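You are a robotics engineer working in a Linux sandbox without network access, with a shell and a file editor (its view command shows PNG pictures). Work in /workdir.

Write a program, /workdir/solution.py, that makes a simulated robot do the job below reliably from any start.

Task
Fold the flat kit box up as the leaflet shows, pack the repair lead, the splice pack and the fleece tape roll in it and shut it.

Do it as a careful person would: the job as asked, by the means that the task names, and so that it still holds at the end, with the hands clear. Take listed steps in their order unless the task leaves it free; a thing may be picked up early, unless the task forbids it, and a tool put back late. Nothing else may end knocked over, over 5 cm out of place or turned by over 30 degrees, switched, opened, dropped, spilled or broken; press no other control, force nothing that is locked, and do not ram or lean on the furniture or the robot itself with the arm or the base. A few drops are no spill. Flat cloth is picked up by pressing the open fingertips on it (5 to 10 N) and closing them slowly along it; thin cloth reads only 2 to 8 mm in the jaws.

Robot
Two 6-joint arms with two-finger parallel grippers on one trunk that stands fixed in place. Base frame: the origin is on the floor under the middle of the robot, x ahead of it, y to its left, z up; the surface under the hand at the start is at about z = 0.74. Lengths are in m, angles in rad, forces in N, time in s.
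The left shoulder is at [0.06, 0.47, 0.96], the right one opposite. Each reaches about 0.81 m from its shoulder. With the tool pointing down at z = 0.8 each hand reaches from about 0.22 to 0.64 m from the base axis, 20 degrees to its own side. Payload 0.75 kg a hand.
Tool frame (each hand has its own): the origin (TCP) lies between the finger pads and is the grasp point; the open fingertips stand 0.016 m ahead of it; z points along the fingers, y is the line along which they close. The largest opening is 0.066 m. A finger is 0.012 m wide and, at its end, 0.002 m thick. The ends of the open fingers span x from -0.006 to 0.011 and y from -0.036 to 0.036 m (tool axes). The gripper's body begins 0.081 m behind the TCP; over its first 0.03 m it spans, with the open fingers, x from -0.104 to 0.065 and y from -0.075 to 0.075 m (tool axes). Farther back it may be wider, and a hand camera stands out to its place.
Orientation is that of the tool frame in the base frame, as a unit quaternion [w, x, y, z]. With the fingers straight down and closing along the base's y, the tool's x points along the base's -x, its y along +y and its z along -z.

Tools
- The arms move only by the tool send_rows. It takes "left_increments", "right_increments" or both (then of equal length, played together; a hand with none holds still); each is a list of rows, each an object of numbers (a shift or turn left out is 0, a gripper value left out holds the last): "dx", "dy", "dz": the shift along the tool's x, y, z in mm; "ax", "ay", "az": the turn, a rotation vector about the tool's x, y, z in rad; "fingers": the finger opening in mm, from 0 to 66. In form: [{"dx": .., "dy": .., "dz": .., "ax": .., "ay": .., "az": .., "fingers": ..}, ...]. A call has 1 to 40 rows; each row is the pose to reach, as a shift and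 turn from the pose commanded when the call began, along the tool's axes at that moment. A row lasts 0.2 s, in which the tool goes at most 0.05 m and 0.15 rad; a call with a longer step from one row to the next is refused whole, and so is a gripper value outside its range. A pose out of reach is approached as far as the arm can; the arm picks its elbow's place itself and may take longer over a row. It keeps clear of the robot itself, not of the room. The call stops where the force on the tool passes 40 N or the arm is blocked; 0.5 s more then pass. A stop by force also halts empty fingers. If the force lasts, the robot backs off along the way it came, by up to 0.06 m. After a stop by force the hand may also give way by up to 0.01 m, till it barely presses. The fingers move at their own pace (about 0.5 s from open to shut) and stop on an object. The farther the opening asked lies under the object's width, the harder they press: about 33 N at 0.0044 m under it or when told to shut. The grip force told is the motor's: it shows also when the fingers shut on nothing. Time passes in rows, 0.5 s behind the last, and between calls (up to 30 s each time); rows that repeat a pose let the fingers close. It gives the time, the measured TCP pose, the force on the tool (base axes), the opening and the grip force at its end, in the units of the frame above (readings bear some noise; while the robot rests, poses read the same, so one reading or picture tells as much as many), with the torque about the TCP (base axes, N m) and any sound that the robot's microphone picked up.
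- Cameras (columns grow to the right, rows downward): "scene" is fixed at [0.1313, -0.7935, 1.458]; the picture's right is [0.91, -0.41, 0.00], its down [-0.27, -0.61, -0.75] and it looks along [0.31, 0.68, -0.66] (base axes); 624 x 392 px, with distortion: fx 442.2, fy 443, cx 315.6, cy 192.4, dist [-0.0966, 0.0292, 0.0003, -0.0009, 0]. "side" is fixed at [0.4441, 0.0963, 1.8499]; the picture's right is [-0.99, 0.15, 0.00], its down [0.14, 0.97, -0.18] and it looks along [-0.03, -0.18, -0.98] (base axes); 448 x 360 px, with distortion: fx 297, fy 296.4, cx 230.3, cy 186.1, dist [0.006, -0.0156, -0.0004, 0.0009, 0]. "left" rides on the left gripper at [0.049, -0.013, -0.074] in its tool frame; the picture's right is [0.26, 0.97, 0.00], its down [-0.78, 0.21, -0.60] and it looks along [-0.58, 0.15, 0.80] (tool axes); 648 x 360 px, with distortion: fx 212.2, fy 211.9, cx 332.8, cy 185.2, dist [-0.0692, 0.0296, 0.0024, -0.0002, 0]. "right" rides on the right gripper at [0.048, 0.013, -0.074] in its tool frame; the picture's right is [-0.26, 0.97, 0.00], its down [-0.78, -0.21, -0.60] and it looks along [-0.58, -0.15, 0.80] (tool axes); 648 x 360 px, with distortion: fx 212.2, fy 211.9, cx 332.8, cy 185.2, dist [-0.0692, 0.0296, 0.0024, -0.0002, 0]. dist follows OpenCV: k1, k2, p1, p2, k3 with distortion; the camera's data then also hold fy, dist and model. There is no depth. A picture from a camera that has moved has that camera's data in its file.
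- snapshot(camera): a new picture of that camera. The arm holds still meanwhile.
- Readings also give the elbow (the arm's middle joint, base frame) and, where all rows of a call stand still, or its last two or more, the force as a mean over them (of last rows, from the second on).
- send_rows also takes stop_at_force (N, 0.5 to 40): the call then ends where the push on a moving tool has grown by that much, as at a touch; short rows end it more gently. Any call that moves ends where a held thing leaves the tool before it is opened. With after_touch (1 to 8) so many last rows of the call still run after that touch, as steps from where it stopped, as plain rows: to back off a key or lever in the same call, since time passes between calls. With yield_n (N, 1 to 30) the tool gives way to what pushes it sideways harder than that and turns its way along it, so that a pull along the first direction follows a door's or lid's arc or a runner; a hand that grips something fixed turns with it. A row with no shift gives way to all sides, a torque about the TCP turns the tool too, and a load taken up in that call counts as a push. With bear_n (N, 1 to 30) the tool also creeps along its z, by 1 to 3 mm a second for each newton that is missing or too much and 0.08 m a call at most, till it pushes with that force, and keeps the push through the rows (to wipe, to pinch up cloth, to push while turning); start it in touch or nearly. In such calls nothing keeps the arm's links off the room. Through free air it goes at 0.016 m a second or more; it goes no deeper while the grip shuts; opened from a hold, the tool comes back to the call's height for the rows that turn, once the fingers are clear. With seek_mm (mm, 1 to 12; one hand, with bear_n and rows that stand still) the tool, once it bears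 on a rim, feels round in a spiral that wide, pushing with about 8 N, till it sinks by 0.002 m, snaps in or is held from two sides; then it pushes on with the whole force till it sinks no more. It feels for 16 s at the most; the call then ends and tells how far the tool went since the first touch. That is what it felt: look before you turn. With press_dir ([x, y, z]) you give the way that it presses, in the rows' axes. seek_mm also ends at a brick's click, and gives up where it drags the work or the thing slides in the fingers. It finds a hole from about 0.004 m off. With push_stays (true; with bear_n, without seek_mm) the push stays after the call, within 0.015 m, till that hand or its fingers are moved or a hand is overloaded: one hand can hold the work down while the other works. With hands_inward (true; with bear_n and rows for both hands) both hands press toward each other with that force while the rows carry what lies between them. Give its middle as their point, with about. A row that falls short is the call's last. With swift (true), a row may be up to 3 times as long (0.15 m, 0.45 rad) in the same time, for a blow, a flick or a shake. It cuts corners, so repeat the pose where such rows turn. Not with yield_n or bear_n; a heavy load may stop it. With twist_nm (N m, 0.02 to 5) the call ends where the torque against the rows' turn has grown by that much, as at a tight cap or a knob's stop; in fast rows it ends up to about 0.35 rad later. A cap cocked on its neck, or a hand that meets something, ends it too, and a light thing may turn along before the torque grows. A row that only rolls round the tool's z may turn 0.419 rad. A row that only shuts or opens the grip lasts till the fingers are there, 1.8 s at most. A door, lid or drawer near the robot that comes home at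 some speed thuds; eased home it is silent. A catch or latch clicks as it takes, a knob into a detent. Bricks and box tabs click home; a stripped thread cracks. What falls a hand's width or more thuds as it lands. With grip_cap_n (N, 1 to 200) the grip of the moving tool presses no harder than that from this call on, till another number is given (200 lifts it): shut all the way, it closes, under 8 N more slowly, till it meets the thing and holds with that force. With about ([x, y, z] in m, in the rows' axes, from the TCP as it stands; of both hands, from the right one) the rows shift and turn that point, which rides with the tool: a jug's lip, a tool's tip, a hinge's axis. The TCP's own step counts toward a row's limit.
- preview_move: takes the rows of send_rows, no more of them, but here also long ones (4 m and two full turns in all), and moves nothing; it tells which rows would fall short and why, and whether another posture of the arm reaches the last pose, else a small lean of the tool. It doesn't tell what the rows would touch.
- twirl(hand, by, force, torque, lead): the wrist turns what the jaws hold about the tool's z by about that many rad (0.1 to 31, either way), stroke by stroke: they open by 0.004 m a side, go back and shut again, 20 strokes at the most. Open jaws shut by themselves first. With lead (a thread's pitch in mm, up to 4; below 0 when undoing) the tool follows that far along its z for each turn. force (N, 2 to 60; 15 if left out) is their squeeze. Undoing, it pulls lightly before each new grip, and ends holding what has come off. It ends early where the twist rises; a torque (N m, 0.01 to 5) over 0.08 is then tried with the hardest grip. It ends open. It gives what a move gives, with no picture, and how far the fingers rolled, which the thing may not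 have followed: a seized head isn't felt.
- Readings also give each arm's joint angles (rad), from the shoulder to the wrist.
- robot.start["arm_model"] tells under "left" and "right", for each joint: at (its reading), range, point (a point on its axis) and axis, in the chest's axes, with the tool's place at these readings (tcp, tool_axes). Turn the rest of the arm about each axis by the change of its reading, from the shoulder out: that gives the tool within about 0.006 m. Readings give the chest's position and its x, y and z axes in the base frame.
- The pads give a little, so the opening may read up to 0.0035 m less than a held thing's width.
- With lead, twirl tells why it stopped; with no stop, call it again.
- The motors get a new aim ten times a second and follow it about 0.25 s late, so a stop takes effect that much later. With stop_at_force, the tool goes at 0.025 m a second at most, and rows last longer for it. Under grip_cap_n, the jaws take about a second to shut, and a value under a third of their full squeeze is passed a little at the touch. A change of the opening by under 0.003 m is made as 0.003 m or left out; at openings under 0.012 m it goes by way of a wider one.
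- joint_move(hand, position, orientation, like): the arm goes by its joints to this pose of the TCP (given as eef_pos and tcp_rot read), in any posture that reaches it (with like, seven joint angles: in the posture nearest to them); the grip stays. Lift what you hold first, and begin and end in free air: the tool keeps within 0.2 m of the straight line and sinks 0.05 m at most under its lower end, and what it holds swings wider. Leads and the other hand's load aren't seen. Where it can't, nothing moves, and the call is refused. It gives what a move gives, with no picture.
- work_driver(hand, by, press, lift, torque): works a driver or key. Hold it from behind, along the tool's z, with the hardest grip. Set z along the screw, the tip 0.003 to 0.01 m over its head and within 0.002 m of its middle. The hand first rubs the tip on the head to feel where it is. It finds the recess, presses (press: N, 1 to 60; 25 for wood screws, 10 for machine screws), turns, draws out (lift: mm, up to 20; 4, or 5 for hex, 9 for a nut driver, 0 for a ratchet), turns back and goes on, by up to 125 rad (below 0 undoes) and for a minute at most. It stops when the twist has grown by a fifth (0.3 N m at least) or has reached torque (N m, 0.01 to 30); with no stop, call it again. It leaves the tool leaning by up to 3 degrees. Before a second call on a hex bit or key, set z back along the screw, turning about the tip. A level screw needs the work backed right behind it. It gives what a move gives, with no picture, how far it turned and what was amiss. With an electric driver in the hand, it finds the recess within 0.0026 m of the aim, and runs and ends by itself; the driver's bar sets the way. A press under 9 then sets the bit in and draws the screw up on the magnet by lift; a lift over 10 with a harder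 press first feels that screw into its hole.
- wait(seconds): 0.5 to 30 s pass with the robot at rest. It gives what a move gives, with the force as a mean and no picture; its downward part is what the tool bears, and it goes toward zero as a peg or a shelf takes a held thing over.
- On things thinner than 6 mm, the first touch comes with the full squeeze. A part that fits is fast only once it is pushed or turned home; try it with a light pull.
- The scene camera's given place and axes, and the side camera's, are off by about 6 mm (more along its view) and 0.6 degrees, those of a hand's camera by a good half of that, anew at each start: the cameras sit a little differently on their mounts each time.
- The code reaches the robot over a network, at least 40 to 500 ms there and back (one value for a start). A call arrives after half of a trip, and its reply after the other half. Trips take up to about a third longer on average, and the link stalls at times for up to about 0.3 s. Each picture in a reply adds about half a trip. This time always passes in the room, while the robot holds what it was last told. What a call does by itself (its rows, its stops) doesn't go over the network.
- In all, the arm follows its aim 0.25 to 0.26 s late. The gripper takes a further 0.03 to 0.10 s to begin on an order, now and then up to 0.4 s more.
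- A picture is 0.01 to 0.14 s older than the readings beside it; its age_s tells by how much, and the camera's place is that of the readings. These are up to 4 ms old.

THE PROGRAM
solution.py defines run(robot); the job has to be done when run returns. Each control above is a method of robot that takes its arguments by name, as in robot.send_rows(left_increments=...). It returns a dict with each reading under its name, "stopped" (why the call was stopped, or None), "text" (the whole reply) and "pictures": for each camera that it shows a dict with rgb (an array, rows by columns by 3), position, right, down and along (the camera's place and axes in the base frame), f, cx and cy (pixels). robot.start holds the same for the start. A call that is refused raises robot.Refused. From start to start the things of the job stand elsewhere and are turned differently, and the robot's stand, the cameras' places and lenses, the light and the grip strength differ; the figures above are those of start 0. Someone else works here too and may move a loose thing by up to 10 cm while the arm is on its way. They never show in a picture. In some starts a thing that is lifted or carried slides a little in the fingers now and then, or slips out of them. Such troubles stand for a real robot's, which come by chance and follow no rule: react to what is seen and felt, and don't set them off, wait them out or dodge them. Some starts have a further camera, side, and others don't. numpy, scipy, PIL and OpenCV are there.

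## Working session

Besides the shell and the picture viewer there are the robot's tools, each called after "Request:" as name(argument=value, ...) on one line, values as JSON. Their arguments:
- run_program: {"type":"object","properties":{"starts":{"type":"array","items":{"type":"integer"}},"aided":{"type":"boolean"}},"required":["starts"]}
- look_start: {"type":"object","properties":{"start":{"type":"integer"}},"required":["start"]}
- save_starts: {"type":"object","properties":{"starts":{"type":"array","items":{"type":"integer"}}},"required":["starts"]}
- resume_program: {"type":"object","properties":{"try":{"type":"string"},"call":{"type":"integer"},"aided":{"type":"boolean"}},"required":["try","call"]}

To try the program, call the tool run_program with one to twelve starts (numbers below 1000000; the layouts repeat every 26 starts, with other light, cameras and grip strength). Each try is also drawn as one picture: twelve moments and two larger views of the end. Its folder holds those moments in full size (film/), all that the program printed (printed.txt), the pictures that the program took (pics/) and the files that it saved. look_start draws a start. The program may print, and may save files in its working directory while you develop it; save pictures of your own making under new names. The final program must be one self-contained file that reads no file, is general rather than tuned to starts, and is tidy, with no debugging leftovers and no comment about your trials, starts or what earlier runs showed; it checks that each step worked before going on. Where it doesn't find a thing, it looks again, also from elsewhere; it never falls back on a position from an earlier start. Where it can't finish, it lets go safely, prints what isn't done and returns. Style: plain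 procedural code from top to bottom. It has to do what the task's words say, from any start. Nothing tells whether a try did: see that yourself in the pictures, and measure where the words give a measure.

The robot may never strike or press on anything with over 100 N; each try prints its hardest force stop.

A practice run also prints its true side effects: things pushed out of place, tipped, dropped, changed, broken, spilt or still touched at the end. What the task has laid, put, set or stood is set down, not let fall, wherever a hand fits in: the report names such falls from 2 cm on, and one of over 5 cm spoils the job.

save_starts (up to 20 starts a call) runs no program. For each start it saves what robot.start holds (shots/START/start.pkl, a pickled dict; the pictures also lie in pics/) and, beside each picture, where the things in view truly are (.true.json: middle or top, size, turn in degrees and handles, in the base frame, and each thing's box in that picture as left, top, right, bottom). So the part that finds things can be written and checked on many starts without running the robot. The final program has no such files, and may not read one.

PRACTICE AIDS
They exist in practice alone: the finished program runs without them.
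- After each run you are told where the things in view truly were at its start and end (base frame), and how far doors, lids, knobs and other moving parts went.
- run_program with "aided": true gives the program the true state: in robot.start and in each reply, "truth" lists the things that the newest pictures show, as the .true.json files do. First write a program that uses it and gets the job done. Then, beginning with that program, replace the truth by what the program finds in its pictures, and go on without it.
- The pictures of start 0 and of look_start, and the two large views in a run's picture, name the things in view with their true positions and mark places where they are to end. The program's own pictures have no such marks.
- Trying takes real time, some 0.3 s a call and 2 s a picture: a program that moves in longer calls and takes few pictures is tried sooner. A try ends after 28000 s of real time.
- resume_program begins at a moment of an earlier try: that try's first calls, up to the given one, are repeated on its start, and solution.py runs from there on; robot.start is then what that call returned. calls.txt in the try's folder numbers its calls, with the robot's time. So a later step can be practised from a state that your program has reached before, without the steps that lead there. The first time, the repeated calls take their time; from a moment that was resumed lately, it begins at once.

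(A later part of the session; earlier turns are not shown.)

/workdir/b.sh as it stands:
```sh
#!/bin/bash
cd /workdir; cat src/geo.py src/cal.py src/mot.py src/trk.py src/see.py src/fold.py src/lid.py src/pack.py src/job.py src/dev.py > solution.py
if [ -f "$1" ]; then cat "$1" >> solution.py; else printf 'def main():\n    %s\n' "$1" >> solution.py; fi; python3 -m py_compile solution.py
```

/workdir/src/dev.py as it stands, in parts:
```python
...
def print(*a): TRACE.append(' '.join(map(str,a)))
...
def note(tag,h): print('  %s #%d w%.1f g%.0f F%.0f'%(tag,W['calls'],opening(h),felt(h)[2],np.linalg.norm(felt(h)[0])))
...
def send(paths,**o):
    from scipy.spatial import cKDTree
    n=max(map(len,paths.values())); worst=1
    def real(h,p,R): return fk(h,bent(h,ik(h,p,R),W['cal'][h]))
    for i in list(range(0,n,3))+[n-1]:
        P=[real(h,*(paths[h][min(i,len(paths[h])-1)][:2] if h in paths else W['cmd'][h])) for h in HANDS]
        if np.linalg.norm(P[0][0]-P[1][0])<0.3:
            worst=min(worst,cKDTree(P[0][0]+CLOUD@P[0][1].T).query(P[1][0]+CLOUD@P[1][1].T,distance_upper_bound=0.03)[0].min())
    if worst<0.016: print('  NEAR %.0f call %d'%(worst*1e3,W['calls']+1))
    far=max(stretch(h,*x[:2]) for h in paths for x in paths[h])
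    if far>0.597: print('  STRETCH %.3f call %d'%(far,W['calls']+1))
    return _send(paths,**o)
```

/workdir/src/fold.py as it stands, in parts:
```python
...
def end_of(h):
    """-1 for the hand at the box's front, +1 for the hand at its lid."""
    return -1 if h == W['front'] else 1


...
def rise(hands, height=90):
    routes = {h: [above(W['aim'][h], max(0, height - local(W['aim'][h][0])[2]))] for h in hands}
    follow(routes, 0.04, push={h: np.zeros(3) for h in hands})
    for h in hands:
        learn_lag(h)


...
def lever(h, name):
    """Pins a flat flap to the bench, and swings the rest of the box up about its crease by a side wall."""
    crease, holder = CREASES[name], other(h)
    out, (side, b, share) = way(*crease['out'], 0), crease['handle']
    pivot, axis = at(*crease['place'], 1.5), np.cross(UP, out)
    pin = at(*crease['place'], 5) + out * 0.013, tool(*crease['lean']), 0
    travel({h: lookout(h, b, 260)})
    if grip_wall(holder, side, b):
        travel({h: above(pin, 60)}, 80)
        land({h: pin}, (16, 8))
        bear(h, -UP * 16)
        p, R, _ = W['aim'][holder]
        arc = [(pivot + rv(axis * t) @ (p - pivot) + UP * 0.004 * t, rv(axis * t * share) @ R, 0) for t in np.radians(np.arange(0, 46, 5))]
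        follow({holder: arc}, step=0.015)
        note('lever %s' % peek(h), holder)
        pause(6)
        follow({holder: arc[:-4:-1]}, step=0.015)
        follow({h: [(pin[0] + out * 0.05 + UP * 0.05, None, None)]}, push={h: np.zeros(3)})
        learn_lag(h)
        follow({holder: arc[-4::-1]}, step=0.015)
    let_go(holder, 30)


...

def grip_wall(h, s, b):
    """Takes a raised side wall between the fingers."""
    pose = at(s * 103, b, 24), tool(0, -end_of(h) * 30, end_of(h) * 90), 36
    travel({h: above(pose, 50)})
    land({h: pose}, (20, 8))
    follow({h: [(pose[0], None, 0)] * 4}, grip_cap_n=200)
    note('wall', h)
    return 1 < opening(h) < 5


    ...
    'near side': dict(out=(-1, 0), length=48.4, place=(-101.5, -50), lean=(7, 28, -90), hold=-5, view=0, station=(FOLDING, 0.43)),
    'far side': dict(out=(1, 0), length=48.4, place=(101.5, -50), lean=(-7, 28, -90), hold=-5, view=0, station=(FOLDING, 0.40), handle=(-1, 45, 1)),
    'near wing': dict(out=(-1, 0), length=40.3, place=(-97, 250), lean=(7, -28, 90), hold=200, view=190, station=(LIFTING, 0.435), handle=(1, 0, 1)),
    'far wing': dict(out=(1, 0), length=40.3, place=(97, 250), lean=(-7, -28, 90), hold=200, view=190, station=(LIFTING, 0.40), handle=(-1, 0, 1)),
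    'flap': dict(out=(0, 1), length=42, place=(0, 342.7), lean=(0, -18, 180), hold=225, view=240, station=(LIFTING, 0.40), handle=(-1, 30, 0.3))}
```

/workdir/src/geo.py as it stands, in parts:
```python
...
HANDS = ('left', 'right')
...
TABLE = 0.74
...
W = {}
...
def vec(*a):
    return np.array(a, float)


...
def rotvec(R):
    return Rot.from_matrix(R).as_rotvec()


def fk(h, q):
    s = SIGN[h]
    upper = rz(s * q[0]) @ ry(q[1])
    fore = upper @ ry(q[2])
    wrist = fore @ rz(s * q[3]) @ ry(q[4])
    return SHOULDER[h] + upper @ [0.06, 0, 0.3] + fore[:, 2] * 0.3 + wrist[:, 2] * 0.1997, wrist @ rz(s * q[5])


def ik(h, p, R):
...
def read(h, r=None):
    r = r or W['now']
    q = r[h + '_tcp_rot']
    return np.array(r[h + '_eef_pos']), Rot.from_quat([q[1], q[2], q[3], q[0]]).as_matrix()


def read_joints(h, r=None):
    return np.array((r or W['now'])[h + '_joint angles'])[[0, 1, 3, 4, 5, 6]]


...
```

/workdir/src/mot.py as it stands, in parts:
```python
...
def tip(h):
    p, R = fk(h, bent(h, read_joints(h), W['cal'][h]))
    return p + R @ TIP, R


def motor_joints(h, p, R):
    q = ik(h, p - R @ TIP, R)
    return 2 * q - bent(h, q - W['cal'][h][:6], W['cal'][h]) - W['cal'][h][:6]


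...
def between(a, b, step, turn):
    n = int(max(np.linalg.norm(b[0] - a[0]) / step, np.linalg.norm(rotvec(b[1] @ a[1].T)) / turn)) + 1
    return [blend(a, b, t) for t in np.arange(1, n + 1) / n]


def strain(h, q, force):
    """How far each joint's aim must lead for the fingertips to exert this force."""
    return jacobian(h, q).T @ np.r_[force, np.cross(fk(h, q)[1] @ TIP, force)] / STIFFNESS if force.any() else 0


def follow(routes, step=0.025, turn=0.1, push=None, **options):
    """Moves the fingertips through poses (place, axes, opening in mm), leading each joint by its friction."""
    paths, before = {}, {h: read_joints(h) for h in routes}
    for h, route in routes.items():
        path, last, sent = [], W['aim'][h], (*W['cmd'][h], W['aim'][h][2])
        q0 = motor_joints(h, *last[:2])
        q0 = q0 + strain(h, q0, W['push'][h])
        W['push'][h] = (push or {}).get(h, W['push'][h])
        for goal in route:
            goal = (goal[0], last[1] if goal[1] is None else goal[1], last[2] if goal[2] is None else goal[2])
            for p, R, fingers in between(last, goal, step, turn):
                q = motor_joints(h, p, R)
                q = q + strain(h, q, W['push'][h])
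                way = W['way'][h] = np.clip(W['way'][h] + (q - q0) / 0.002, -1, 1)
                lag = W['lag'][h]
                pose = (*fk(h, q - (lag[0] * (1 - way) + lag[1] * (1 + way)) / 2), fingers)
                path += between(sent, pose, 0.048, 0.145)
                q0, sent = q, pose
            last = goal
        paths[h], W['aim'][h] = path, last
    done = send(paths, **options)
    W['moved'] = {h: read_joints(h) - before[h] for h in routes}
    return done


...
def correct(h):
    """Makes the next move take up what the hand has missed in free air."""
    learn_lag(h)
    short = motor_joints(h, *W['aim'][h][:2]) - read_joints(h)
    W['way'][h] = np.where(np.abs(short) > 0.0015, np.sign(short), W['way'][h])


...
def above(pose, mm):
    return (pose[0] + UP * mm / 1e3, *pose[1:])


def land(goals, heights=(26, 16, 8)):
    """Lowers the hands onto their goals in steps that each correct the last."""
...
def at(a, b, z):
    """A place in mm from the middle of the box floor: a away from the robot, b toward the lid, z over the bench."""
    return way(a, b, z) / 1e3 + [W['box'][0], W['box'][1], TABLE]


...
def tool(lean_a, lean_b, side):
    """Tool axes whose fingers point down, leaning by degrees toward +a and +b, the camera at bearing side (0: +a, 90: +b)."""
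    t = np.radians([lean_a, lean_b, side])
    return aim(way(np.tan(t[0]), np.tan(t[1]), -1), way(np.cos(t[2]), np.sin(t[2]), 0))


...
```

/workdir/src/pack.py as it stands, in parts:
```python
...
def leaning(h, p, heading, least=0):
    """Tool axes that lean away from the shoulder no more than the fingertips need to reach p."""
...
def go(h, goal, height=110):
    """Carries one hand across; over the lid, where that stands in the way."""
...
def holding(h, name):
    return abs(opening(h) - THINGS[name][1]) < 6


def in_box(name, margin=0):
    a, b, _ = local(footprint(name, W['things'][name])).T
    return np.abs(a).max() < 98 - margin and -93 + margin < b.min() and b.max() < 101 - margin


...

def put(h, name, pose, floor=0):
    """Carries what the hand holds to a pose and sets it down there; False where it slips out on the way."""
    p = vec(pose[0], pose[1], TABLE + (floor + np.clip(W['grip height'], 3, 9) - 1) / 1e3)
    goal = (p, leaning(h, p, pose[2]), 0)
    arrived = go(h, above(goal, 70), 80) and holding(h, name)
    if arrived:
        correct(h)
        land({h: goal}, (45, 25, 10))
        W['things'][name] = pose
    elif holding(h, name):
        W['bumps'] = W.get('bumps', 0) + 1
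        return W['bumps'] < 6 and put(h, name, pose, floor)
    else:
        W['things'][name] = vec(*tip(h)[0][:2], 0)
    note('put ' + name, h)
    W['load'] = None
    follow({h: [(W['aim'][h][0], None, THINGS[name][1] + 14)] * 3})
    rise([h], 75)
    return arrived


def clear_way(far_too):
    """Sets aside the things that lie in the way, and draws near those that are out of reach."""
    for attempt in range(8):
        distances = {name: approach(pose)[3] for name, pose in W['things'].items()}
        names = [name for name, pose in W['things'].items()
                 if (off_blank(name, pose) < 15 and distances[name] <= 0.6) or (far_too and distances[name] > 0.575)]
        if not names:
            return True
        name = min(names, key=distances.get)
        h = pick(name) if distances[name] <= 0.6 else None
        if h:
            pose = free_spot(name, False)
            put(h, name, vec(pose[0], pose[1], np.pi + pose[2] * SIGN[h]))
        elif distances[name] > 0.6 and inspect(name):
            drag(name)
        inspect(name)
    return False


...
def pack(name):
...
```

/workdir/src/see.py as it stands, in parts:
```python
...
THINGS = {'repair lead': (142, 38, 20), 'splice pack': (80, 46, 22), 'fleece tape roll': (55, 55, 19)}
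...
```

View /workdir/runs/055_start0/film.png

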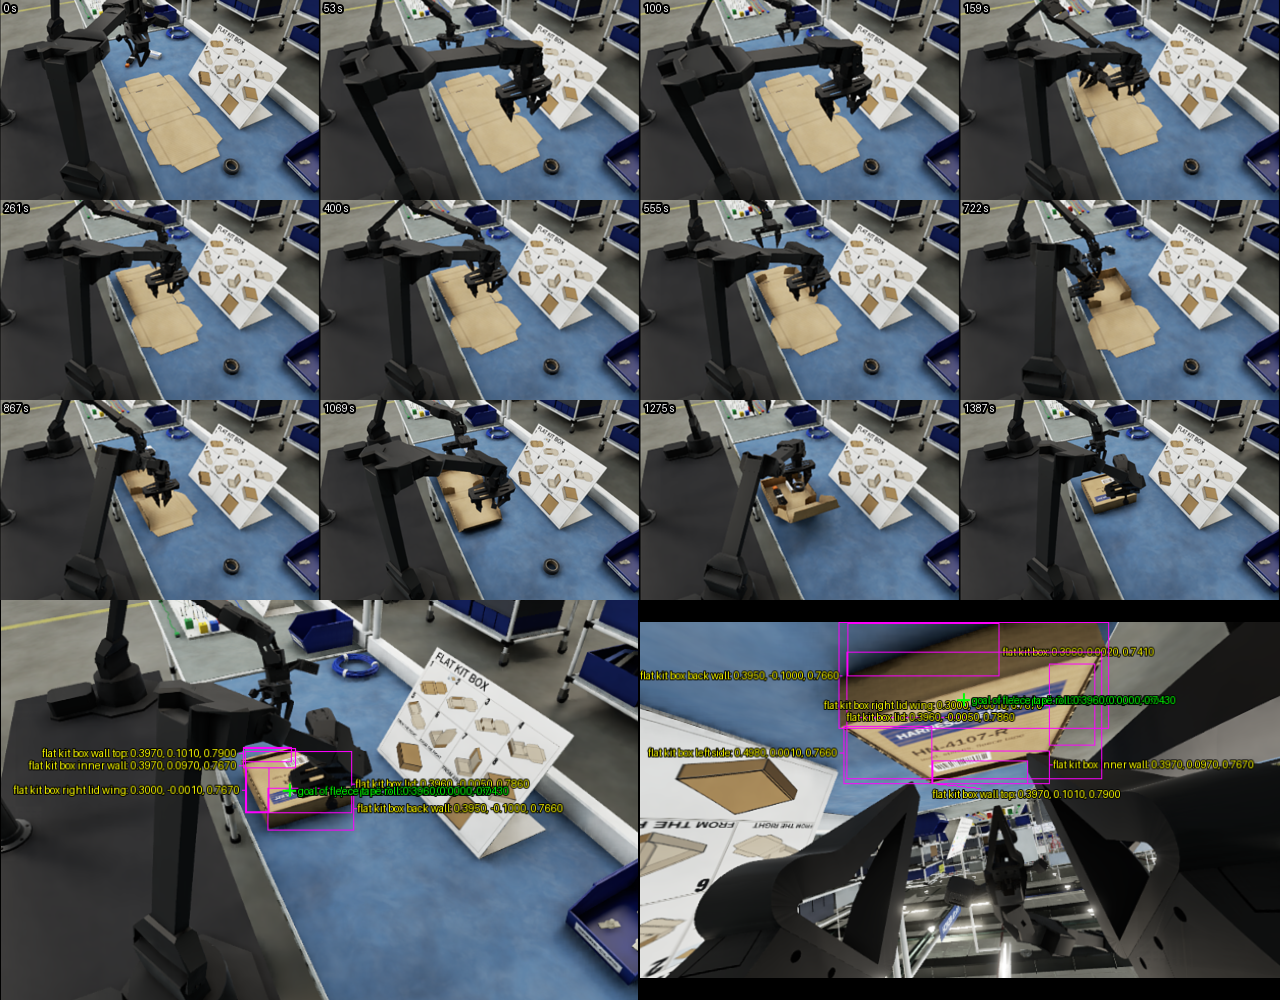

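```bash
cd /workdir && cp solution.py keep_055.py && sed -E 's/ (F|N)(be|fe|s)=[0-9]+//g; s/ (fw|in|top)=[0-9]+//g' runs/055_start0/trace.txt | cut -c1-140 | head -110
```

```text
fit #470 q0.78 394 40 178.4 d9 3 0.4
== 5 crease the wings and the flap #470 t744
fit #481 q0.79 431 114 180.4 d8 3 0.4
  wall #487 w1.9 g33 F6
  call 493 left hand out of reach, approached as far as the arm can: row 18 (row 18: the arm can't take that pose from this posture; short b
  lever Nlw=37 bw=-3 lid=2 #494 w1.9 g33 F19
  call 496 left hand out of reach, approached as far as the arm can: row 1 (row 1: the arm can't take that pose from this posture; short by 
  call 498 left hand out of reach, approached as far as the arm can: row 1 (row 1: the arm can't take that pose from this posture; short by 
  resync [    0.     0.    -1.  3126.   -40. -3120.] #500 w29.8 g0 F4
fit #503 q0.78 423 113 180.2 d8 3 0.2 newi 19/37?
fit #514 q0.81 434 119 180.0 d8 3 -0.0
  resync [  0.   0. -10. -13.   0.   0.] #517 w60.1 g0 F27
  resync [  0.   0.   0. -21.   0.  22.] #522 w65.7 g0 F6
  lift Nlw=62 #527 w66.0 g2 F14
  NEAR 15 call 530
  NEAR 10 call 531
  top Nlw=153 #532 w65.7 g0 F16
  NEAR 14 call 535
  resync [  0.   0.   0.  20.   0. -23.] #535 w65.7 g0 F8
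  NEAR 15 call 536
fit #539 q0.76 430 127 179.6 d8 2 -0.4 newi 94/93
fit #550 q0.80 407 122 179.8 d8 3 -0.2
  wall #556 w1.9 g33 F9
  lever Flw=41 bw=-2 lid=2 #563 w2.2 g33 F16
fit #572 q0.79 406 123 179.9 d9 4 -0.1 fawi 21/41?
  lift Flw=47 Nlw=92 #585 w66.0 g1 F27
  NEAR 14 call 590
  NEAR 14 call 591
  top Flw=154 Nlw=92 #592 w66.0 g0 F8
fit #599 q0.78 404 128 178.0 d8 2 0.0 fawi 97/96
  wall #605 w1.9 g33 F9
  lever Flw=96 Nlw=92 bw=-25 flap=52 lid=-8 #612 w1.9 g34 F22
fit #621 q0.81 404 127 177.5 d9 2 0.5 fl 24/28
  lift Flw=96 Nlw=92 flap=50 #634 w66.0 g0 F11
  top Flw=96 Nlw=92 flap=102 #638 w66.0 g0 F11
fit #645 q0.77 399 134 177.2 d6 0 0.2 fl 63/62
== True Flw=96 Nlw=92 bw=-2 flap=62 lid=1 |393 134 742 177 t0
== 6 raise the back wall and the lid #646 t1067
fit #657 q0.80 405 56 178.8 d8 2 -0.2
  front #666 w8.1 g33 F14
under #669 r[  3. 314.  23.][-10.  16.   7.] w50 l[   6. -112.   12.][11. -4. -9.] w8 Flw=96 Nlw=92 flap=62 lid=-2 |404 67 765 178 t13
lid #672 r[ -1. 238. 157.][-1.  2. -9.] w50 l[  1. -99.  13.][-11. -10.   2.] w8 Flw=96 Nlw=92 bw=37 flap=61 lid=14 |399 53 746 179 t2
lid #674 r[  2.  77. 207.][-9.  9.  2.] w50 l[  1. -98.  12.][-8. -8.  3.] w8 Flw=96 Nlw=92 bw=89 flap=61 lid=11 |399 53 745 179 t1
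lid #677 r[ -3. 380. 129.][-3. -2. -9.] w50 l[  0. -98.  11.][-4. -4.  1.] w8 Flw=96 Nlw=92 flap=61 |399 52 742 179 t0
fit #683 q0.76 403 0 179.7 d9 2 -0.3 ba 36/89?
== True Flw=96 Nlw=92 flap=61 |394 -2 741 180 t0
== 7 pack the three things #684 t1145
  spot #687 repair 0.93 [399. 378.] 180 d [9. 2.] z750 t0
  spot #689 repair 0.81 [400. 379.] 181 d [10.  3.] z750 t0
  grip repair lead #693 w37.5 g19 F6
fit #696 q0.78 403 6 180.6 d9 8 0.6
  put repair lead #701 w37.5 g18 F8
fit #705 q0.76 403 2 179.9 d9 3 -0.1
  spot #706 repair 0.76 [361.   3.] 91 d [11.  3.] z753 t0
  spot #709 splice 0.81 [562. 378.] 91 d [11.  3.] z751 t0
  spot #711 splice 0.78 [561. 379.] 91 d [10.  4.] z751 t0
  grip splice pack #715 w44.6 g18 F9
fit #718 q0.77 402 6 180.4 d8 7 0.4
  call 719 left hand out of reach, approached as far as the arm can: row 11 (row 11: joint 6 at its end (1 is at the shoulder); short by 0.0
  call 720 left hand out of reach, approached as far as the arm can: row 2 (row 2: joint 6 at its end (1 is at the shoulder); short by 0.018
  call 721 left hand out of reach, approached as far as the arm can: row 2 (row 2: joint 6 at its end (1 is at the shoulder); short by 0.028
  call 722 left hand out of reach, approached as far as the arm can: row 2 (row 2: joint 6 at its end (1 is at the shoulder); short by 0.018
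  call 723 left hand out of reach, approached as far as the arm can: row 2 (row 2: joint 6 at its end (1 is at the shoulder); short by 0.018
  call 724 left hand out of reach, approached as far as the arm can: row 2 (row 2: joint 6 at its end (1 is at the shoulder); short by 0.018
  call 726 heard: thud
  spot #727 splice 0.80 [536. 328.] 46 d [11.  2.] z751 t0
  spot #729 splice 0.81 [536. 330.] 46 d [11.  4.] z751 t0
  grip splice pack #733 w44.6 g17 F8
fit #736 q0.78 403 5 180.4 d9 6 0.4
  put splice pack #741 w44.6 g17 F5
fit #745 q0.74 403 2 179.9 d9 3 -0.1
  spot #746 splice 0.86 [446.  40.] 270 d [10.  2.] z754 t0
  spot #749 fleece 0.77 [ 530. -491.] 0 d [12.  2.] z749 t0
  spot #751 fleece 0.79 [ 531. -490.] 0 d [13.  3.] z749 t0
  grip fleece tape roll #755 w54.6 g19 F7
fit #758 q0.86 402 -1 179.8 d8 0 -0.2
  put fleece tape roll #763 w54.6 g20 F8
fit #767 q0.68 403 0 180.2 d9 1 0.2
  spot #768 fleece 0.79 [446. -46.] 0 d [11.  3.] z752 t0
== True Flw=96 Nlw=92 bw=37 |394 -1 741 180 t0
== 8 shut the lid #769 t1284
fit #772 q0.80 403 2 179.9 d9 3 -0.1 ba 36/37?
  front #778 w8.4 g33 F12
60 #782 r[  3.  30. 179.][-10.   9.   2.] w50 l[  2. -94.  15.][-4. -5.  5.] w8 Flw=96 Nlw=92 bw=90 flap=61 lid=31 |394 -6 742 180 t0
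stop #784 r[  3.  29. 180.][-8.  6.  2.] w50 l[ -1. -98.  46.][2. 2. 4.] w0 Flw=96 Nlw=92 bw=90 flap=61 lid=33 |394 -11 741 179 t0
lid 38 #786 r[  3.  16. 165.][-10.   9.   3.] w50 Flw=96 Nlw=92 bw=90 flap=61 lid=40 |394 -11 741 179 t0
lid 44 #788 r[  3.   9. 150.][-9.  9.  3.] w50 Flw=96 Nlw=92 bw=90 flap=61 lid=46 |394 -11 741 179 t0
lid 50 #790 r[  3.   4. 136.][-9.  9.  4.] w50 Flw=96 Nlw=92 bw=90 flap=61 lid=52 |394 -11 741 179 t0
lid 56 #792 r[  3.  -0. 121.][-10.   9.   3.] w50 Flw=96 Nlw=92 bw=90 flap=61 lid=58 |394 -11 741 179 t0
lid 62 #794 r[  3.  -2. 108.][-10.   9.   3.] w50 Flw=96 Nlw=92 bw=90 flap=61 lid=64 |394 -12 741 179 t0
lid 68 #796 r[ 3. -2. 95.][-9.  9.  4.] w50 Flw=96 Nlw=92 bw=90 flap=61 lid=70 |394 -12 741 179 t0
on #799 l[ -3. -89.  87.][3. 2. 4.] w62 Flw=96 Nlw=92 bw=90 flap=61 lid=75 |394 -12 741 179 t0
stop #802 r[  3. 108.  34.][-10.   7.   4.] w58 Flw=96 Nlw=92 bw=90 flap=61 lid=75 |395 -1 741 179 t0
tuck #804 l[  2. -82.  92.][-14. -13.   1.] w44 Flw=96 Nlw=92 bw=90 flap=66 lid=74 |395 0 741 179 t0
tuck #806 l[ -2. -78.  86.][15. 10. -4.] w42 Flw=96 Nlw=92 bw=90 flap=84 lid=76 |393 1 741 180 t0
tuck #808 l[ -2. -72.  88.][11.  4. -3.] w36 Flw=96 Nlw=92 bw=89 flap=104 lid=76 |392 1 741 180 t0
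tuck #810 l[ -4. -67.  90.][ 2. -3.  6.] w34 Flw=96 Nlw=92 bw=86 flap=121 lid=79 |391 2 741 180 t0
tuck #812 l[ -6. -67.  82.][3. 0. 5.] w33 Flw=96 Nlw=92 bw=86 flap=121 lid=80 |390 2 741 180 t0
tuck #814 l[ -6. -69.  72.][2. 0. 4.] w33 Flw=96 Nlw=92 bw=86 flap=120 lid=82 |390 2 741 180 t0
off #816 l[  1. -86.  73.][-12. -10.   3.] w52 Flw=96 Nlw=92 bw=87 flap=91 lid=82 |396 2 741 179 t0
home #818 l[ -2. -94.  36.][-13. -12.   7.] w52 Flw=96 Nlw=92 bw=88 flap=85 lid=94 |395 3 741 180 t0
free #822 l[ -0. -90. 119.][-2. -2. -8.] w52 Flw=96 Nlw=92 bw=88 flap=85 lid=94 |396 2 741 179 t0
== True Flw=96 Nlw=92 bw=88 flap=85 lid=94 |396 2 741 179 t0
```

```bash
cd /workdir && python3 - <<'E'
import pickle,numpy as np
exec(open('src/geo.py').read())
L=pickle.load(open('runs/053_start0/log.pkl','rb'))
st=L[0][1]
for h in HANDS: print(h,[j['range'] for j in st['arm_model'][h]['joints']] if isinstance(st['arm_model'][h],dict) and 'joints' in st['arm_model'][h] else st['arm_model'][h])
for run in ('053_start0','055_start0'):
  L=pickle.load(open('runs/%s/log.pkl'%run,'rb'))
  for h in HANDS:
    Q=np.array([(e[4],*read_joints(h,e[2])) for e in L if e[0]=='move'])
    print(run,h,'min',Q.min(0)[1:],Q[Q.argmin(0),0][1:],'max',Q.max(0)[1:],Q[Q.argmax(0),0][1:])
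    print('   q5<.45',Q[np.abs(Q[:,5])<0.45][:,[0,5]].tolist())
E
```

```text
left {'at': [0.76323, 0.35029, 0.0, 1.35699, 0.00157, 1.4481, 0.76061], 'range': [[-3.05433, 3.05433], [-1.81514, 1.22173], [0.0, 0.0], [0.03491, 3.10669], [-3.05433, 3.05433], [-1.8326, 2.19911], [-3.05433, 3.05433]], 'point': [[0.06, 0.47, -0.048], [0.06, 0.47, 0.0], [0.06, 0.47, 0.0], [0.1748, 0.3602, 0.2613], [0.318, 0.2232, 0.2341], [0.3896, 0.1547, 0.2205], [0.3884, 0.1556, 0.1157]], 'axis': [[0.0, 0.0, -1.0], [0.6913, 0.7226, 0.0], [0.0, 0.0, 0.0], [0.6913, 0.7226, 0.0], [-0.7158, 0.6849, 0.1362], [0.6911, 0.7227, -0.0016], [0.0111, -0.0085, 0.9999]], 'slides': [False, False, False, False, False, False, False], 'tcp': [0.3874, 0.1564, 0.0208], 'tool_axes': [[-0.9999, 0.0016, 0.0103], [0.0017, 1.0, 0.0084], [-0.0103, 0.0085, -0.9999]]}
right {'at': [0.89151, 0.21677, 0.0, 1.35141, 0.00105, 1.58528, 0.88942], 'range': [[-3.05433, 3.05433], [-1.81514, 1.22173], [0.0, 0.0], [0.03491, 3.10669], [-3.05433, 3.05433], [-1.8326, 2.19911], [-3.05433, 3.05433]], 'point': [[0.06, -0.47, -0.048], [0.06, -0.47, 0.0], [0.06, -0.47, 0.0], [0.1371, -0.3745, 0.2802], [0.2627, -0.2189, 0.2807], [0.3255, -0.1411, 0.2809], [0.3247, -0.142, 0.1762]], 'axis': [[0.0, 0.0, 1.0], [-0.7781, 0.6282, 0.0], [0.0, 0.0, 0.0], [-0.7781, 0.6282, 0.0], [0.6282, 0.7781, 0.0026], [-0.7781, 0.6282, 0.001], [-0.0083, -0.0086, -0.9999]], 'slides': [False, False, False, False, False, False, False], 'tcp': [0.3239, -0.1428, 0.0812], 'tool_axes': [[-1.0, -0.0014, 0.0075], [-0.0015, 1.0, -0.0086], [-0.0075, -0.0086, -0.9999]]}
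053_start0 left min [-0.24  0.02  0.62 -1.25  0.28 -2.45] [ 20.  30. 186. 245. 141. 326.] max [1.06 1.17 2.35 1.61 1.67 1.24] [103. 186. 324. 326.   4.  33.]
   q5<.45 [[138.0, 0.365], [139.0, 0.312], [140.0, 0.29], [141.0, 0.283], [142.0, 0.288], [143.0, 0.349], [145.0, 0.417], [151.0, 0.377], [152.0, 0.431]]
053_start0 right min [-0.23  0.01  0.91 -0.63  0.47 -2.12] [ 20.  60. 367.  17. 452. 352.] max [1.   1.03 2.1  1.44 1.69 0.52] [387. 367. 350. 352.   4.   7.]
   q5<.45 []
055_start0 left min [ 0.12  0.    0.77  0.02 -0.02 -1.83] [754. 757. 743. 697. 500. 568.] max [1.04 1.1  2.14 1.49 1.64 3.06] [611. 519. 554. 791. 562. 722.]
   q5<.45 [[493.0, 0.047], [496.0, 0.033], [497.0, 0.03], [498.0, 0.03], [499.0, -0.019], [500.0, -0.021], [554.0, 0.44], [555.0, 0.438], [556.0, 0.438], [557.0, 0.44], [558.0, 0.44], [559.0, 0.44], [560.0, 0.44], [561.0, 0.44], [567.0, 0.449], [568.0, 0.445], [605.0, 0.449], [606.0, 0.449], [607.0, 0.449], [608.0, 0.449], [609.0, 0.449], [610.0, 0.449]]
055_start0 right min [-0.39  0.03  0.74 -0.01  0.31 -2.63] [779. 679. 567. 759. 498. 670.] max [0.88 1.07 2.29 1.68 1.62 0.29] [499. 567. 498. 673. 779. 636.]
   q5<.45 [[488.0, 0.428], [489.0, 0.354], [490.0, 0.335], [491.0, 0.33], [492.0, 0.326], [493.0, 0.333], [496.0, 0.333], [497.0, 0.311], [498.0, 0.309], [499.0, 0.309], [500.0, 0.309], [521.0, 0.389], [522.0, 0.346], [523.0, 0.337], [524.0, 0.312], [525.0, 0.326], [526.0, 0.377], [528.0, 0.435], [534.0, 0.408]]
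```

```bash
cd /workdir && python3 - <<'E'
s=open('src/mot.py').read()
s=s.replace('''def strain(h, q, force):''','''def wrist_way(h, a, b, step, turn):
    """The poses from one to another; a wide turn goes the way round that the wrist's range allows."""
    if np.linalg.norm(rotvec(b[1] @ a[1].T)) < 2:
        return between(a, b, step, turn)
    middle = (a[0] + b[0]) / 2, fk(h, (motor_joints(h, *a[:2]) + motor_joints(h, *b[:2])) / 2)[1], b[2]
    return between(a, middle, step, turn) + between(middle, b, step, turn)


def strain(h, q, force):''')
s=s.replace("for p, R, fingers in between(last, goal, step, turn):","for p, R, fingers in wrist_way(h, last, goal, step, turn):")
open('src/mot.py','w').write(s)
s=open('src/fold.py').read()
s=s.replace('''def grip_wall(h, s, b):''','''def grip_wall(h, s, b, lean=30):''').replace("pose = at(s * 103, b, 24), tool(0, -end_of(h) * 30, end_of(h) * 90), 36","pose = at(s * 103, b, 24), tool(0, -end_of(h) * lean, end_of(h) * 90), 36")
s=s.replace("out, (side, b, share) = way","out, (side, b, lean, share) = way").replace("if grip_wall(holder, side, b):","if grip_wall(holder, side, b, lean):")
s=s.replace("np.arange(0, 46, 5))]","np.linspace(0, crease.get('swing', 45), 10))]")
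s=s.replace("handle=(-1, 45, 1)","handle=(-1, 45, 30, 1)").replace("handle=(1, 0, 1)","handle=(1, -50, 0, 1)").replace("handle=(-1, 0, 1)","handle=(-1, -10, 15, 1)").replace("handle=(-1, 30, 0.3)","handle=(-1, 25, 30, 0.6), swing=40")
open('src/fold.py','w').write(s)
s=open('src/pack.py').read()
a=s.index('def put('); b=s.index('def clear_way')
s=s[:a]+'''def put(h, name, pose, floor=0):
    """Carries what the hand holds to a pose and sets it down there, or else where it was; True where it got there."""
    places = [(pose, floor)] * 3 + [(vec(*W['things'][name][:2], np.arctan2(*W['aim'][h][1][1::-1, 0])), 3 * in_box(name, -20))] * 2
    for attempt, (place, height) in enumerate(places):
        p = vec(place[0], place[1], TABLE + (height + np.clip(W['grip height'], 3, 9) - 1) / 1e3)
        goal = (p, leaning(h, p, place[2]), 0)
        if go(h, above(goal, 70), 80) or not holding(h, name):
            break
    carried = holding(h, name)
    if carried:
        correct(h)
        land({h: goal}, (45, 25, 10))
    W['things'][name], W['load'] = place if carried else vec(*tip(h)[0][:2], 0), None
    note('put ' + name, h)
    follow({h: [(W['aim'][h][0], None, THINGS[name][1] + 14)] * 3})
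    rise([h], 75)
    return carried and attempt < 3


'''+s[b:]
open('src/pack.py','w').write(s)
s=open('src/dev.py').read()
s=s.replace('''    return _send(paths,**o)''','''    Q=np.array([ik(h,*x[:2]) for h in paths for x in paths[h]])
    if Q[:,4].min()<0.2 or np.abs(Q[:,5]).max()>2.95 or Q[:,1].max()>1.21: print('  JOINT q5 %.2f q6 %.2f q2 %.2f call %d'%(Q[:,4].min(),np.abs(Q[:,5]).max(),Q[:,1].max(),W['calls']+1))
    return _send(paths,**o)''')
s=s.replace("if worst<0.016:","if worst<0.012:")
open('src/dev.py','w').write(s)
E
cat > tr.sh <<'E'
#!/bin/bash
# compact trace: tr.sh runs/X [from-pattern] [width] [to-pattern]
sed -n "/${2:-.}/,/${4:-NOSUCH}/p" $1/trace.txt | cut -c1-${3:-130}
E
cat > sm.sh <<'E'
#!/bin/bash
# one-glance summary of runs: sm.sh NNN
for d in runs/$1_*; do echo "### $d"; python3 - $d <<'P'
import sys,re
o=[]
for l in open(sys.argv[1]+'/trace.txt'):
    l=l.strip()
    if re.match(r'== \d',l): o.append('\n[%s %s]'%(l[3],l.split()[-2]))
    elif l.startswith('== F'): o.append('FAIL '+l[8:])
    elif l.startswith('fit'):
        m=re.findall(r'(\w+ -?\d+/\S+)',l); q=float(l.split()[2][1:])
        if m or q<0.5: o.append(' '.join(x.replace(' ','') if '?' not in x and '/-' not in x else x.replace(' ','').split('/')[0] for x in m)+(' q%.2f%s'%(q,l.split()[1]) if q<0.5 else '')+';')
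    elif l.startswith('call'): o.append('!%s:%s'%(l.split()[1],'reach' if 'out of reach' in l else 'click' if 'click' in l else 'thud' if 'thud' in l else ' '.join(l.split()[2:])[-38:]))
    elif l.startswith(('NEAR','JOINT','STRETCH')): o.append(l[0]+l.split()[-1])
    elif l.startswith(('drag','grip','put')): o.append(l.split()[0]+(':'+l.split()[1][0] if l[0]!='d' else ''))
print(' '.join(o).strip()); print(l)
P
done
E
chmod +x sm.sh; ./b.sh 'steps(0,8)'
```

```text
(no output)
```

Request:
run_program(starts=[10,17,3,21], aided=true)

```text
start 10: the program ran to its end; ended at 1067 s after 753 calls; force stops 3, the hardest at 40 N; side effects: none; picture: runs/056_start10/film.png
truly, at the start (base frame, m): flat kit box middle [0.495, -0.048, 0.741], turned 5.0 degrees; repair lead middle [0.441, 0.443, 0.75], turned -164.0 degrees; flat kit box inside top [0.495, -0.046, 0.743], turned 5.0 degrees; splice pack middle [0.644, 0.406, 0.751], turned 166.0 degrees; fleece tape roll middle [0.535, -0.428, 0.749], turned -154.0 degrees; flat kit box left lid wing middle [0.36, 0.192, 0.741], turned to 0.0 degrees (shut 90.0, open 0.0); flat kit box left front ear middle [0.38, -0.185, 0.741], turned to -0.0 degrees (shut 90.0, open 0.0); flat kit box left side middle [0.37, -0.058, 0.741], turned to 0.0 degrees (shut 90.0, open 0.0); flat kit box lid middle [0.476, 0.197, 0.741], turned to 0.0 degrees (shut 90.0, open 0.0); flat kit box lid flap middle [0.467, 0.313, 0.741], turned to 0.0 degrees (shut 90.0, open 0.0); flat kit box left back ear middle [0.36, 0.067, 0.741], turned to 0.0 degrees (shut 90.0, open 0.0); flat kit box back wall middle [0.485, 0.077, 0.741], turned to -0.0 degrees (shut 90.0, open 0.0); flat kit box front wall middle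 [0.505, -0.173, 0.741], turned to -0.0 degrees (shut 90.0, open 0.0); flat kit box wall top middle [0.507, -0.201, 0.741], turned to -0.0 degrees (shut 90.0, open 0.0); flat kit box inner wall middle [0.509, -0.228, 0.741], turned to 0.0 degrees (shut 90.0, open 0.0); flat kit box right lid wing middle [0.591, 0.21, 0.741], turned to 0.0 degrees (shut 90.0, open 0.0)
truly, at the end (base frame, m): flat kit box middle [0.4, -0.045, 0.741], turned 0.0 degrees; repair lead middle [0.354, -0.057, 0.753], turned 97.0 degrees; flat kit box inside top [0.4, -0.043, 0.743], turned 0.0 degrees; splice pack middle [0.444, -0.028, 0.754], turned -107.0 degrees; fleece tape roll middle [0.439, -0.097, 0.752], turned -67.0 degrees; flat kit box lid middle [0.399, 0.098, 0.854], turned to 73.0 degrees (shut 90.0, open 0.0); flat kit box lid flap middle [0.399, 0.076, 0.958], turned to 65.1 degrees (shut 90.0, open 0.0); flat kit box wall top middle [0.401, -0.144, 0.79], turned to 81.5 degrees (shut 90.0, open 0.0); flat kit box right lid wing middle [0.494, 0.08, 0.856], turned to 95.7 degrees (shut 90.0, open 0.0); flat kit box left lid wing middle [0.303, 0.078, 0.856], turned to 93.3 degrees (shut 90.0, open 0.0); flat kit box inner wall middle [0.401, -0.14, 0.767], turned to 97.5 degrees (shut 90.0, open 0.0); flat kit box front wall middle [0.401, -0.147, 0.766], turned to 89.5 degrees (shut 90.0, open 0.0); flat kit box back wall middle [0.399, 0.079, 0.749], turned to 19.1 degrees (shut 90.0, open 0.0); flat kit box right side middle [0.502, -0.044, 0.766], turned to 88.8 degrees (shut 90.0, open 0.0); flat kit box right back ear middle [0.475, 0.048, 0.766], turned to 102.4 degrees (shut 90.0, open 0.0); flat kit box left back ear middle [0.324, 0.046, 0.766], turned to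 103.0 degrees (shut 90.0, open 0.0)
truly, parts that move: flat kit box left lid wing turns from 90 (shut) to 0 (open) degrees: 0 at the start, 0 to 156.7 on the way, 93.3 at the end; flat kit box left front ear turns from 90 (shut) to 0 (open) degrees: -0 at the start, -4.4 to 132.5 on the way, 89.6 at the end; flat kit box left side turns from 90 (shut) to 0 (open) degrees: 0 at the start, 0 to 136.6 on the way, 88.8 at the end; flat kit box lid turns from 90 (shut) to 0 (open) degrees: 0 at the start, -9.4 to 121.7 on the way, 73 at the end; flat kit box lid flap turns from 90 (shut) to 0 (open) degrees: 0 at the start, 0 to 112.9 on the way, 65.1 at the end; flat kit box left back ear turns from 90 (shut) to 0 (open) degrees: 0 at the start, -4.4 to 172 on the way, 103 at the end; flat kit box back wall turns from 90 (shut) to 0 (open) degrees: -0 at the start, -11.3 to 20.6 on the way, 19.1 at the end; flat kit box front wall turns from 90 (shut) to 0 (open) degrees: -0 at the start, -0.1 to 91.3 on the way, 89.5 at the end
0#16 1#63 2#263 3#328 4#426 5#593 6#631 7#699 8#753 t1066 stops 3

start 17: the program ran to its end; ended at 1109 s after 697 calls; force stops 0; side effects: none; picture: runs/056_start17/film.png
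truly, at the start (base frame, m): flat kit box middle [0.504, 0.216, 0.741], turned 174.0 degrees; repair lead middle [0.731, 0.407, 0.75], turned -68.0 degrees; flat kit box inside top [0.504, 0.215, 0.743], turned 174.0 degrees; splice pack middle [0.61, 0.496, 0.751], turned 124.0 degrees; fleece tape roll middle [0.628, -0.367, 0.749], turned -52.0 degrees; flat kit box right front ear middle [0.392, 0.355, 0.741], turned to -0.0 degrees (shut 90.0, open 0.0); flat kit box right side middle [0.379, 0.228, 0.741], turned to 0.0 degrees (shut 90.0, open 0.0); flat kit box front wall middle [0.517, 0.341, 0.741], turned to -0.0 degrees (shut 90.0, open 0.0); flat kit box wall top middle [0.519, 0.369, 0.741], turned to -0.0 degrees (shut 90.0, open 0.0); flat kit box right lid wing middle [0.365, -0.021, 0.741], turned to 0.0 degrees (shut 90.0, open 0.0); flat kit box inner wall middle [0.522, 0.395, 0.741], turned to 0.0 degrees (shut 90.0, open 0.0); flat kit box right back ear middle [0.367, 0.104, 0.741], turned to 0.0 degrees (shut 90.0, open 0.0); flat kit box lid middle [0.481, -0.029, 0.741], turned to 0.0 degrees (shut 90.0, open 0.0); flat kit box lid flap middle [0.469, -0.144, 0.741], turned to 0.0 degrees (shut 90.0, open 0.0); flat kit box back wall middle [0.492, 0.091, 0.741], turned to -0.0 degrees (shut 90.0, open 0.0); flat kit box left front ear middle [0.642, 0.331, 0.741], turned to -0.0 degrees (shut 90.0, open 0.0)
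truly, at the end (base frame, m): flat kit box middle [0.4, 0.008, 0.741], turned -180.0 degrees; repair lead middle [0.357, 0.008, 0.753], turned 90.0 degrees; flat kit box inside top [0.4, 0.006, 0.743], turned -180.0 degrees; splice pack middle [0.446, 0.052, 0.754], turned -90.0 degrees; fleece tape roll middle [0.439, -0.046, 0.752], turned 22.0 degrees; flat kit box wall top middle [0.399, 0.107, 0.79], turned to 82.0 degrees (shut 90.0, open 0.0); flat kit box inner wall middle [0.399, 0.103, 0.767], turned to 97.1 degrees (shut 90.0, open 0.0); flat kit box front wall middle [0.399, 0.11, 0.766], turned to 89.5 degrees (shut 90.0, open 0.0); flat kit box lid flap middle [0.399, 0.098, 0.763], turned to 85.3 degrees (shut 90.0, open 0.0); flat kit box back wall middle [0.4, -0.095, 0.766], turned to 87.5 degrees (shut 90.0, open 0.0); flat kit box lid middle [0.4, 0.001, 0.786], turned to 94.4 degrees (shut 90.0, open 0.0); flat kit box left back ear middle [0.475, -0.09, 0.766], turned to 89.4 degrees (shut 90.0, open 0.0); flat kit box right back ear middle [0.325, -0.091, 0.766], turned to 89.4 degrees (shut 90.0, open 0.0); flat kit box left lid wing middle [0.494, 0.004, 0.767], turned to 98.2 degrees (shut 90.0, open 0.0); flat kit box left side middle [0.501, 0.009, 0.766], turned to 89.6 degrees (shut 90.0, open 0.0); flat kit box right lid wing middle [0.304, 0.003, 0.767], turned to 94.7 degrees (shut 90.0, open 0.0)
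truly, parts that move: flat kit box right front ear turns from 90 (shut) to 0 (open) degrees: -0 at the start, -3.8 to 136.4 on the way, 89.6 at the end; flat kit box right side turns from 90 (shut) to 0 (open) degrees: 0 at the start, 0 to 136.3 on the way, 89.5 at the end; flat kit box front wall turns from 90 (shut) to 0 (open) degrees: -0 at the start, -0 to 91.6 on the way, 89.5 at the end; flat kit box wall top turns from 90 (shut) to 0 (open) degrees: -0 at the start, -0 to 97.3 on the way, 82 at the end; flat kit box right lid wing turns from 90 (shut) to 0 (open) degrees: 0 at the start, -0.1 to 159.2 on the way, 94.7 at the end; flat kit box inner wall turns from 90 (shut) to 0 (open) degrees: 0 at the start, 0 to 109.3 on the way, 97.1 at the end; flat kit box right back ear turns from 90 (shut) to 0 (open) degrees: 0 at the start, -3.7 to 141.2 on the way, 89.4 at the end; flat kit box lid turns from 90 (shut) to 0 (open) degrees: 0 at the start, -6.5 to 94.5 on the way, 94.4 at the end
0#16 1#85 2#199 3#264 4#348 5#514 6#552 7#643 8#697 t1108 stops 0

start 3: the program ran to its end; ended at 671 s after 415 calls; force stops 3, the hardest at 40 N; side effects: none; picture: runs/056_start3/film.png
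truly, at the start (base frame, m): flat kit box middle [0.447, 0.177, 0.741], turned 166.0 degrees; repair lead middle [0.337, 0.4, 0.75], turned 61.0 degrees; flat kit box inside top [0.447, 0.175, 0.743], turned 166.0 degrees; splice pack middle [0.569, 0.456, 0.751], turned 167.0 degrees; fleece tape roll middle [0.436, -0.308, 0.749], turned 92.0 degrees; flat kit box right front ear middle [0.355, 0.33, 0.741], turned to -0.0 degrees (shut 90.0, open 0.0); flat kit box lid middle [0.389, -0.063, 0.741], turned to 0.0 degrees (shut 90.0, open 0.0); flat kit box right side middle [0.325, 0.206, 0.741], turned to 0.0 degrees (shut 90.0, open 0.0); flat kit box right lid wing middle [0.275, -0.038, 0.741], turned to 0.0 degrees (shut 90.0, open 0.0); flat kit box front wall middle [0.477, 0.299, 0.741], turned to -0.0 degrees (shut 90.0, open 0.0); flat kit box back wall middle [0.417, 0.054, 0.741], turned to -0.0 degrees (shut 90.0, open 0.0); flat kit box wall top middle [0.484, 0.325, 0.741], turned to -0.0 degrees (shut 90.0, open 0.0); flat kit box inner wall middle [0.49, 0.351, 0.741], turned to 0.0 degrees (shut 90.0, open 0.0); flat kit box right back ear middle [0.296, 0.085, 0.741], turned to 0.0 degrees (shut 90.0, open 0.0); flat kit box lid flap middle [0.361, -0.175, 0.741], turned to 0.0 degrees (shut 90.0, open 0.0); flat kit box left lid wing middle [0.501, -0.093, 0.741], turned to 0.0 degrees (shut 90.0, open 0.0)
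truly, at the end (base frame, m): flat kit box middle [0.405, 0.039, 0.741], turned -180.0 degrees; repair lead middle [0.357, 0.458, 0.75], turned 1.0 degrees; flat kit box inside top [0.405, 0.037, 0.743], turned -180.0 degrees; splice pack middle [0.569, 0.456, 0.751], turned 167.0 degrees; fleece tape roll middle [0.437, -0.419, 0.749], turned 69.0 degrees; flat kit box inner wall middle [0.404, 0.146, 0.793], turned to 69.2 degrees (shut 90.0, open 0.0); flat kit box wall top middle [0.404, 0.169, 0.783], turned to 42.2 degrees (shut 90.0, open 0.0); flat kit box front wall middle [0.404, 0.155, 0.761], turned to 52.6 degrees (shut 90.0, open 0.0); flat kit box right front ear middle [0.329, 0.139, 0.769], turned to 85.6 degrees (shut 90.0, open 0.0); flat kit box right back ear middle [0.328, -0.061, 0.769], turned to 86.6 degrees (shut 90.0, open 0.0); flat kit box back wall middle [0.406, -0.087, 0.742], turned to 0.1 degrees (shut 90.0, open 0.0); flat kit box left back ear middle [0.484, -0.061, 0.769], turned to 84.6 degrees (shut 90.0, open 0.0); flat kit box left front ear middle [0.481, 0.14, 0.769], turned to 84.6 degrees (shut 90.0, open 0.0); flat kit box lid middle [0.407, -0.207, 0.742], turned to -0.1 degrees (shut 90.0, open 0.0); flat kit box right lid wing middle [0.291, -0.211, 0.742], turned to 0.2 degrees (shut 90.0, open 0.0); flat kit box right side middle [0.301, 0.038, 0.765], turned to 82.8 degrees (shut 90.0, open 0.0)
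truly, parts that move: flat kit box right front ear turns from 90 (shut) to 0 (open) degrees: -0 at the start, -9.2 to 143.8 on the way, 85.6 at the end; flat kit box lid turns from 90 (shut) to 0 (open) degrees: 0 at the start, -0.1 to 0 on the way, -0.1 at the end; flat kit box right side turns from 90 (shut) to 0 (open) degrees: 0 at the start, 0 to 139 on the way, 82.8 at the end; flat kit box right lid wing turns from 90 (shut) to 0 (open) degrees: 0 at the start, 0 to 0.3 on the way, 0.2 at the end; flat kit box front wall turns from 90 (shut) to 0 (open) degrees: -0 at the start, -0 to 91.6 on the way, 52.6 at the end; flat kit box back wall turns from 90 (shut) to 0 (open) degrees: -0 at the start, -1.3 to 2.5 on the way, 0.1 at the end; flat kit box wall top turns from 90 (shut) to 0 (open) degrees: -0 at the start, -0 to 77.2 on the way, 42.2 at the end; flat kit box inner wall turns from 90 (shut) to 0 (open) degrees: 0 at the start, 0 to 119.1 on the way, 69.2 at the end
0#16 1#81 2#241 3#306 4#415 FAILED roll the front wall and lock it t668 stops 3

start 21: the program ran to its end; ended at 1130 s after 743 calls; force stops 4, the hardest at 40 N; side effects: none; picture: runs/056_start21/film.png
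truly, at the start (base frame, m): flat kit box middle [0.445, 0.118, 0.741], turned 176.0 degrees; repair lead middle [0.413, 0.462, 0.75], turned 59.0 degrees; flat kit box inside top [0.445, 0.116, 0.743], turned 176.0 degrees; splice pack middle [0.585, 0.389, 0.751], turned 142.0 degrees; fleece tape roll middle [0.688, -0.223, 0.749], turned -24.0 degrees; flat kit box right back ear middle [0.312, 0.001, 0.741], turned to 0.0 degrees (shut 90.0, open 0.0); flat kit box inner wall middle [0.457, 0.297, 0.741], turned to 0.0 degrees (shut 90.0, open 0.0); flat kit box right lid wing middle [0.314, -0.124, 0.741], turned to 0.0 degrees (shut 90.0, open 0.0); flat kit box wall top middle [0.455, 0.27, 0.741], turned to -0.0 degrees (shut 90.0, open 0.0); flat kit box right side middle [0.32, 0.126, 0.741], turned to 0.0 degrees (shut 90.0, open 0.0); flat kit box back wall middle [0.437, -0.008, 0.741], turned to -0.0 degrees (shut 90.0, open 0.0); flat kit box front wall middle [0.454, 0.243, 0.741], turned to -0.0 degrees (shut 90.0, open 0.0); flat kit box right front ear middle [0.329, 0.253, 0.741], turned to -0.0 degrees (shut 90.0, open 0.0); flat kit box lid middle [0.429, -0.128, 0.741], turned to 0.0 degrees (shut 90.0, open 0.0); flat kit box left front ear middle [0.579, 0.237, 0.741], turned to -0.0 degrees (shut 90.0, open 0.0); flat kit box lid flap middle [0.422, -0.244, 0.741], turned to 0.0 degrees (shut 90.0, open 0.0)
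truly, at the end (base frame, m): flat kit box middle [0.4, 0.011, 0.741], turned -179.0 degrees; repair lead middle [0.357, -0.002, 0.753], turned -89.0 degrees; flat kit box inside top [0.4, 0.009, 0.743], turned -179.0 degrees; splice pack middle [0.438, 0.044, 0.754], turned 91.0 degrees; fleece tape roll middle [0.44, -0.04, 0.752], turned 62.0 degrees; flat kit box wall top middle [0.399, 0.11, 0.79], turned to 81.1 degrees (shut 90.0, open 0.0); flat kit box inner wall middle [0.399, 0.106, 0.767], turned to 97.9 degrees (shut 90.0, open 0.0); flat kit box front wall middle [0.399, 0.113, 0.766], turned to 89.5 degrees (shut 90.0, open 0.0); flat kit box lid flap middle [0.399, 0.101, 0.763], turned to 85.3 degrees (shut 90.0, open 0.0); flat kit box back wall middle [0.401, -0.091, 0.766], turned to 87.5 degrees (shut 90.0, open 0.0); flat kit box lid middle [0.4, 0.004, 0.786], turned to 94.4 degrees (shut 90.0, open 0.0); flat kit box left back ear middle [0.475, -0.087, 0.766], turned to 89.4 degrees (shut 90.0, open 0.0); flat kit box right back ear middle [0.326, -0.088, 0.766], turned to 89.4 degrees (shut 90.0, open 0.0); flat kit box left lid wing middle [0.496, 0.008, 0.767], turned to 93.5 degrees (shut 90.0, open 0.0); flat kit box right lid wing middle [0.304, 0.006, 0.767], turned to 94.6 degrees (shut 90.0, open 0.0); flat kit box left side middle [0.501, 0.012, 0.766], turned to 89.6 degrees (shut 90.0, open 0.0)
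truly, parts that move: flat kit box right back ear turns from 90 (shut) to 0 (open) degrees: 0 at the start, -4 to 140.2 on the way, 89.4 at the end; flat kit box inner wall turns from 90 (shut) to 0 (open) degrees: 0 at the start, 0 to 110 on the way, 97.9 at the end; flat kit box right lid wing turns from 90 (shut) to 0 (open) degrees: 0 at the start, 0 to 159 on the way, 94.6 at the end; flat kit box wall top turns from 90 (shut) to 0 (open) degrees: -0 at the start, -0 to 96.6 on the way, 81.1 at the end; flat kit box right side turns from 90 (shut) to 0 (open) degrees: 0 at the start, 0 to 136.4 on the way, 89.5 at the end; flat kit box back wall turns from 90 (shut) to 0 (open) degrees: -0 at the start, -12.2 to 90.5 on the way, 87.5 at the end; flat kit box front wall turns from 90 (shut) to 0 (open) degrees: -0 at the start, -0.1 to 91.5 on the way, 89.5 at the end; flat kit box right front ear turns from 90 (shut) to 0 (open) degrees: -0 at the start, -4 to 139.1 on the way, 89.6 at the end
0#16 1#56 2#270 3#335 4#421 5#584 6#622 7#689 8#743 t1130 stops 4
```

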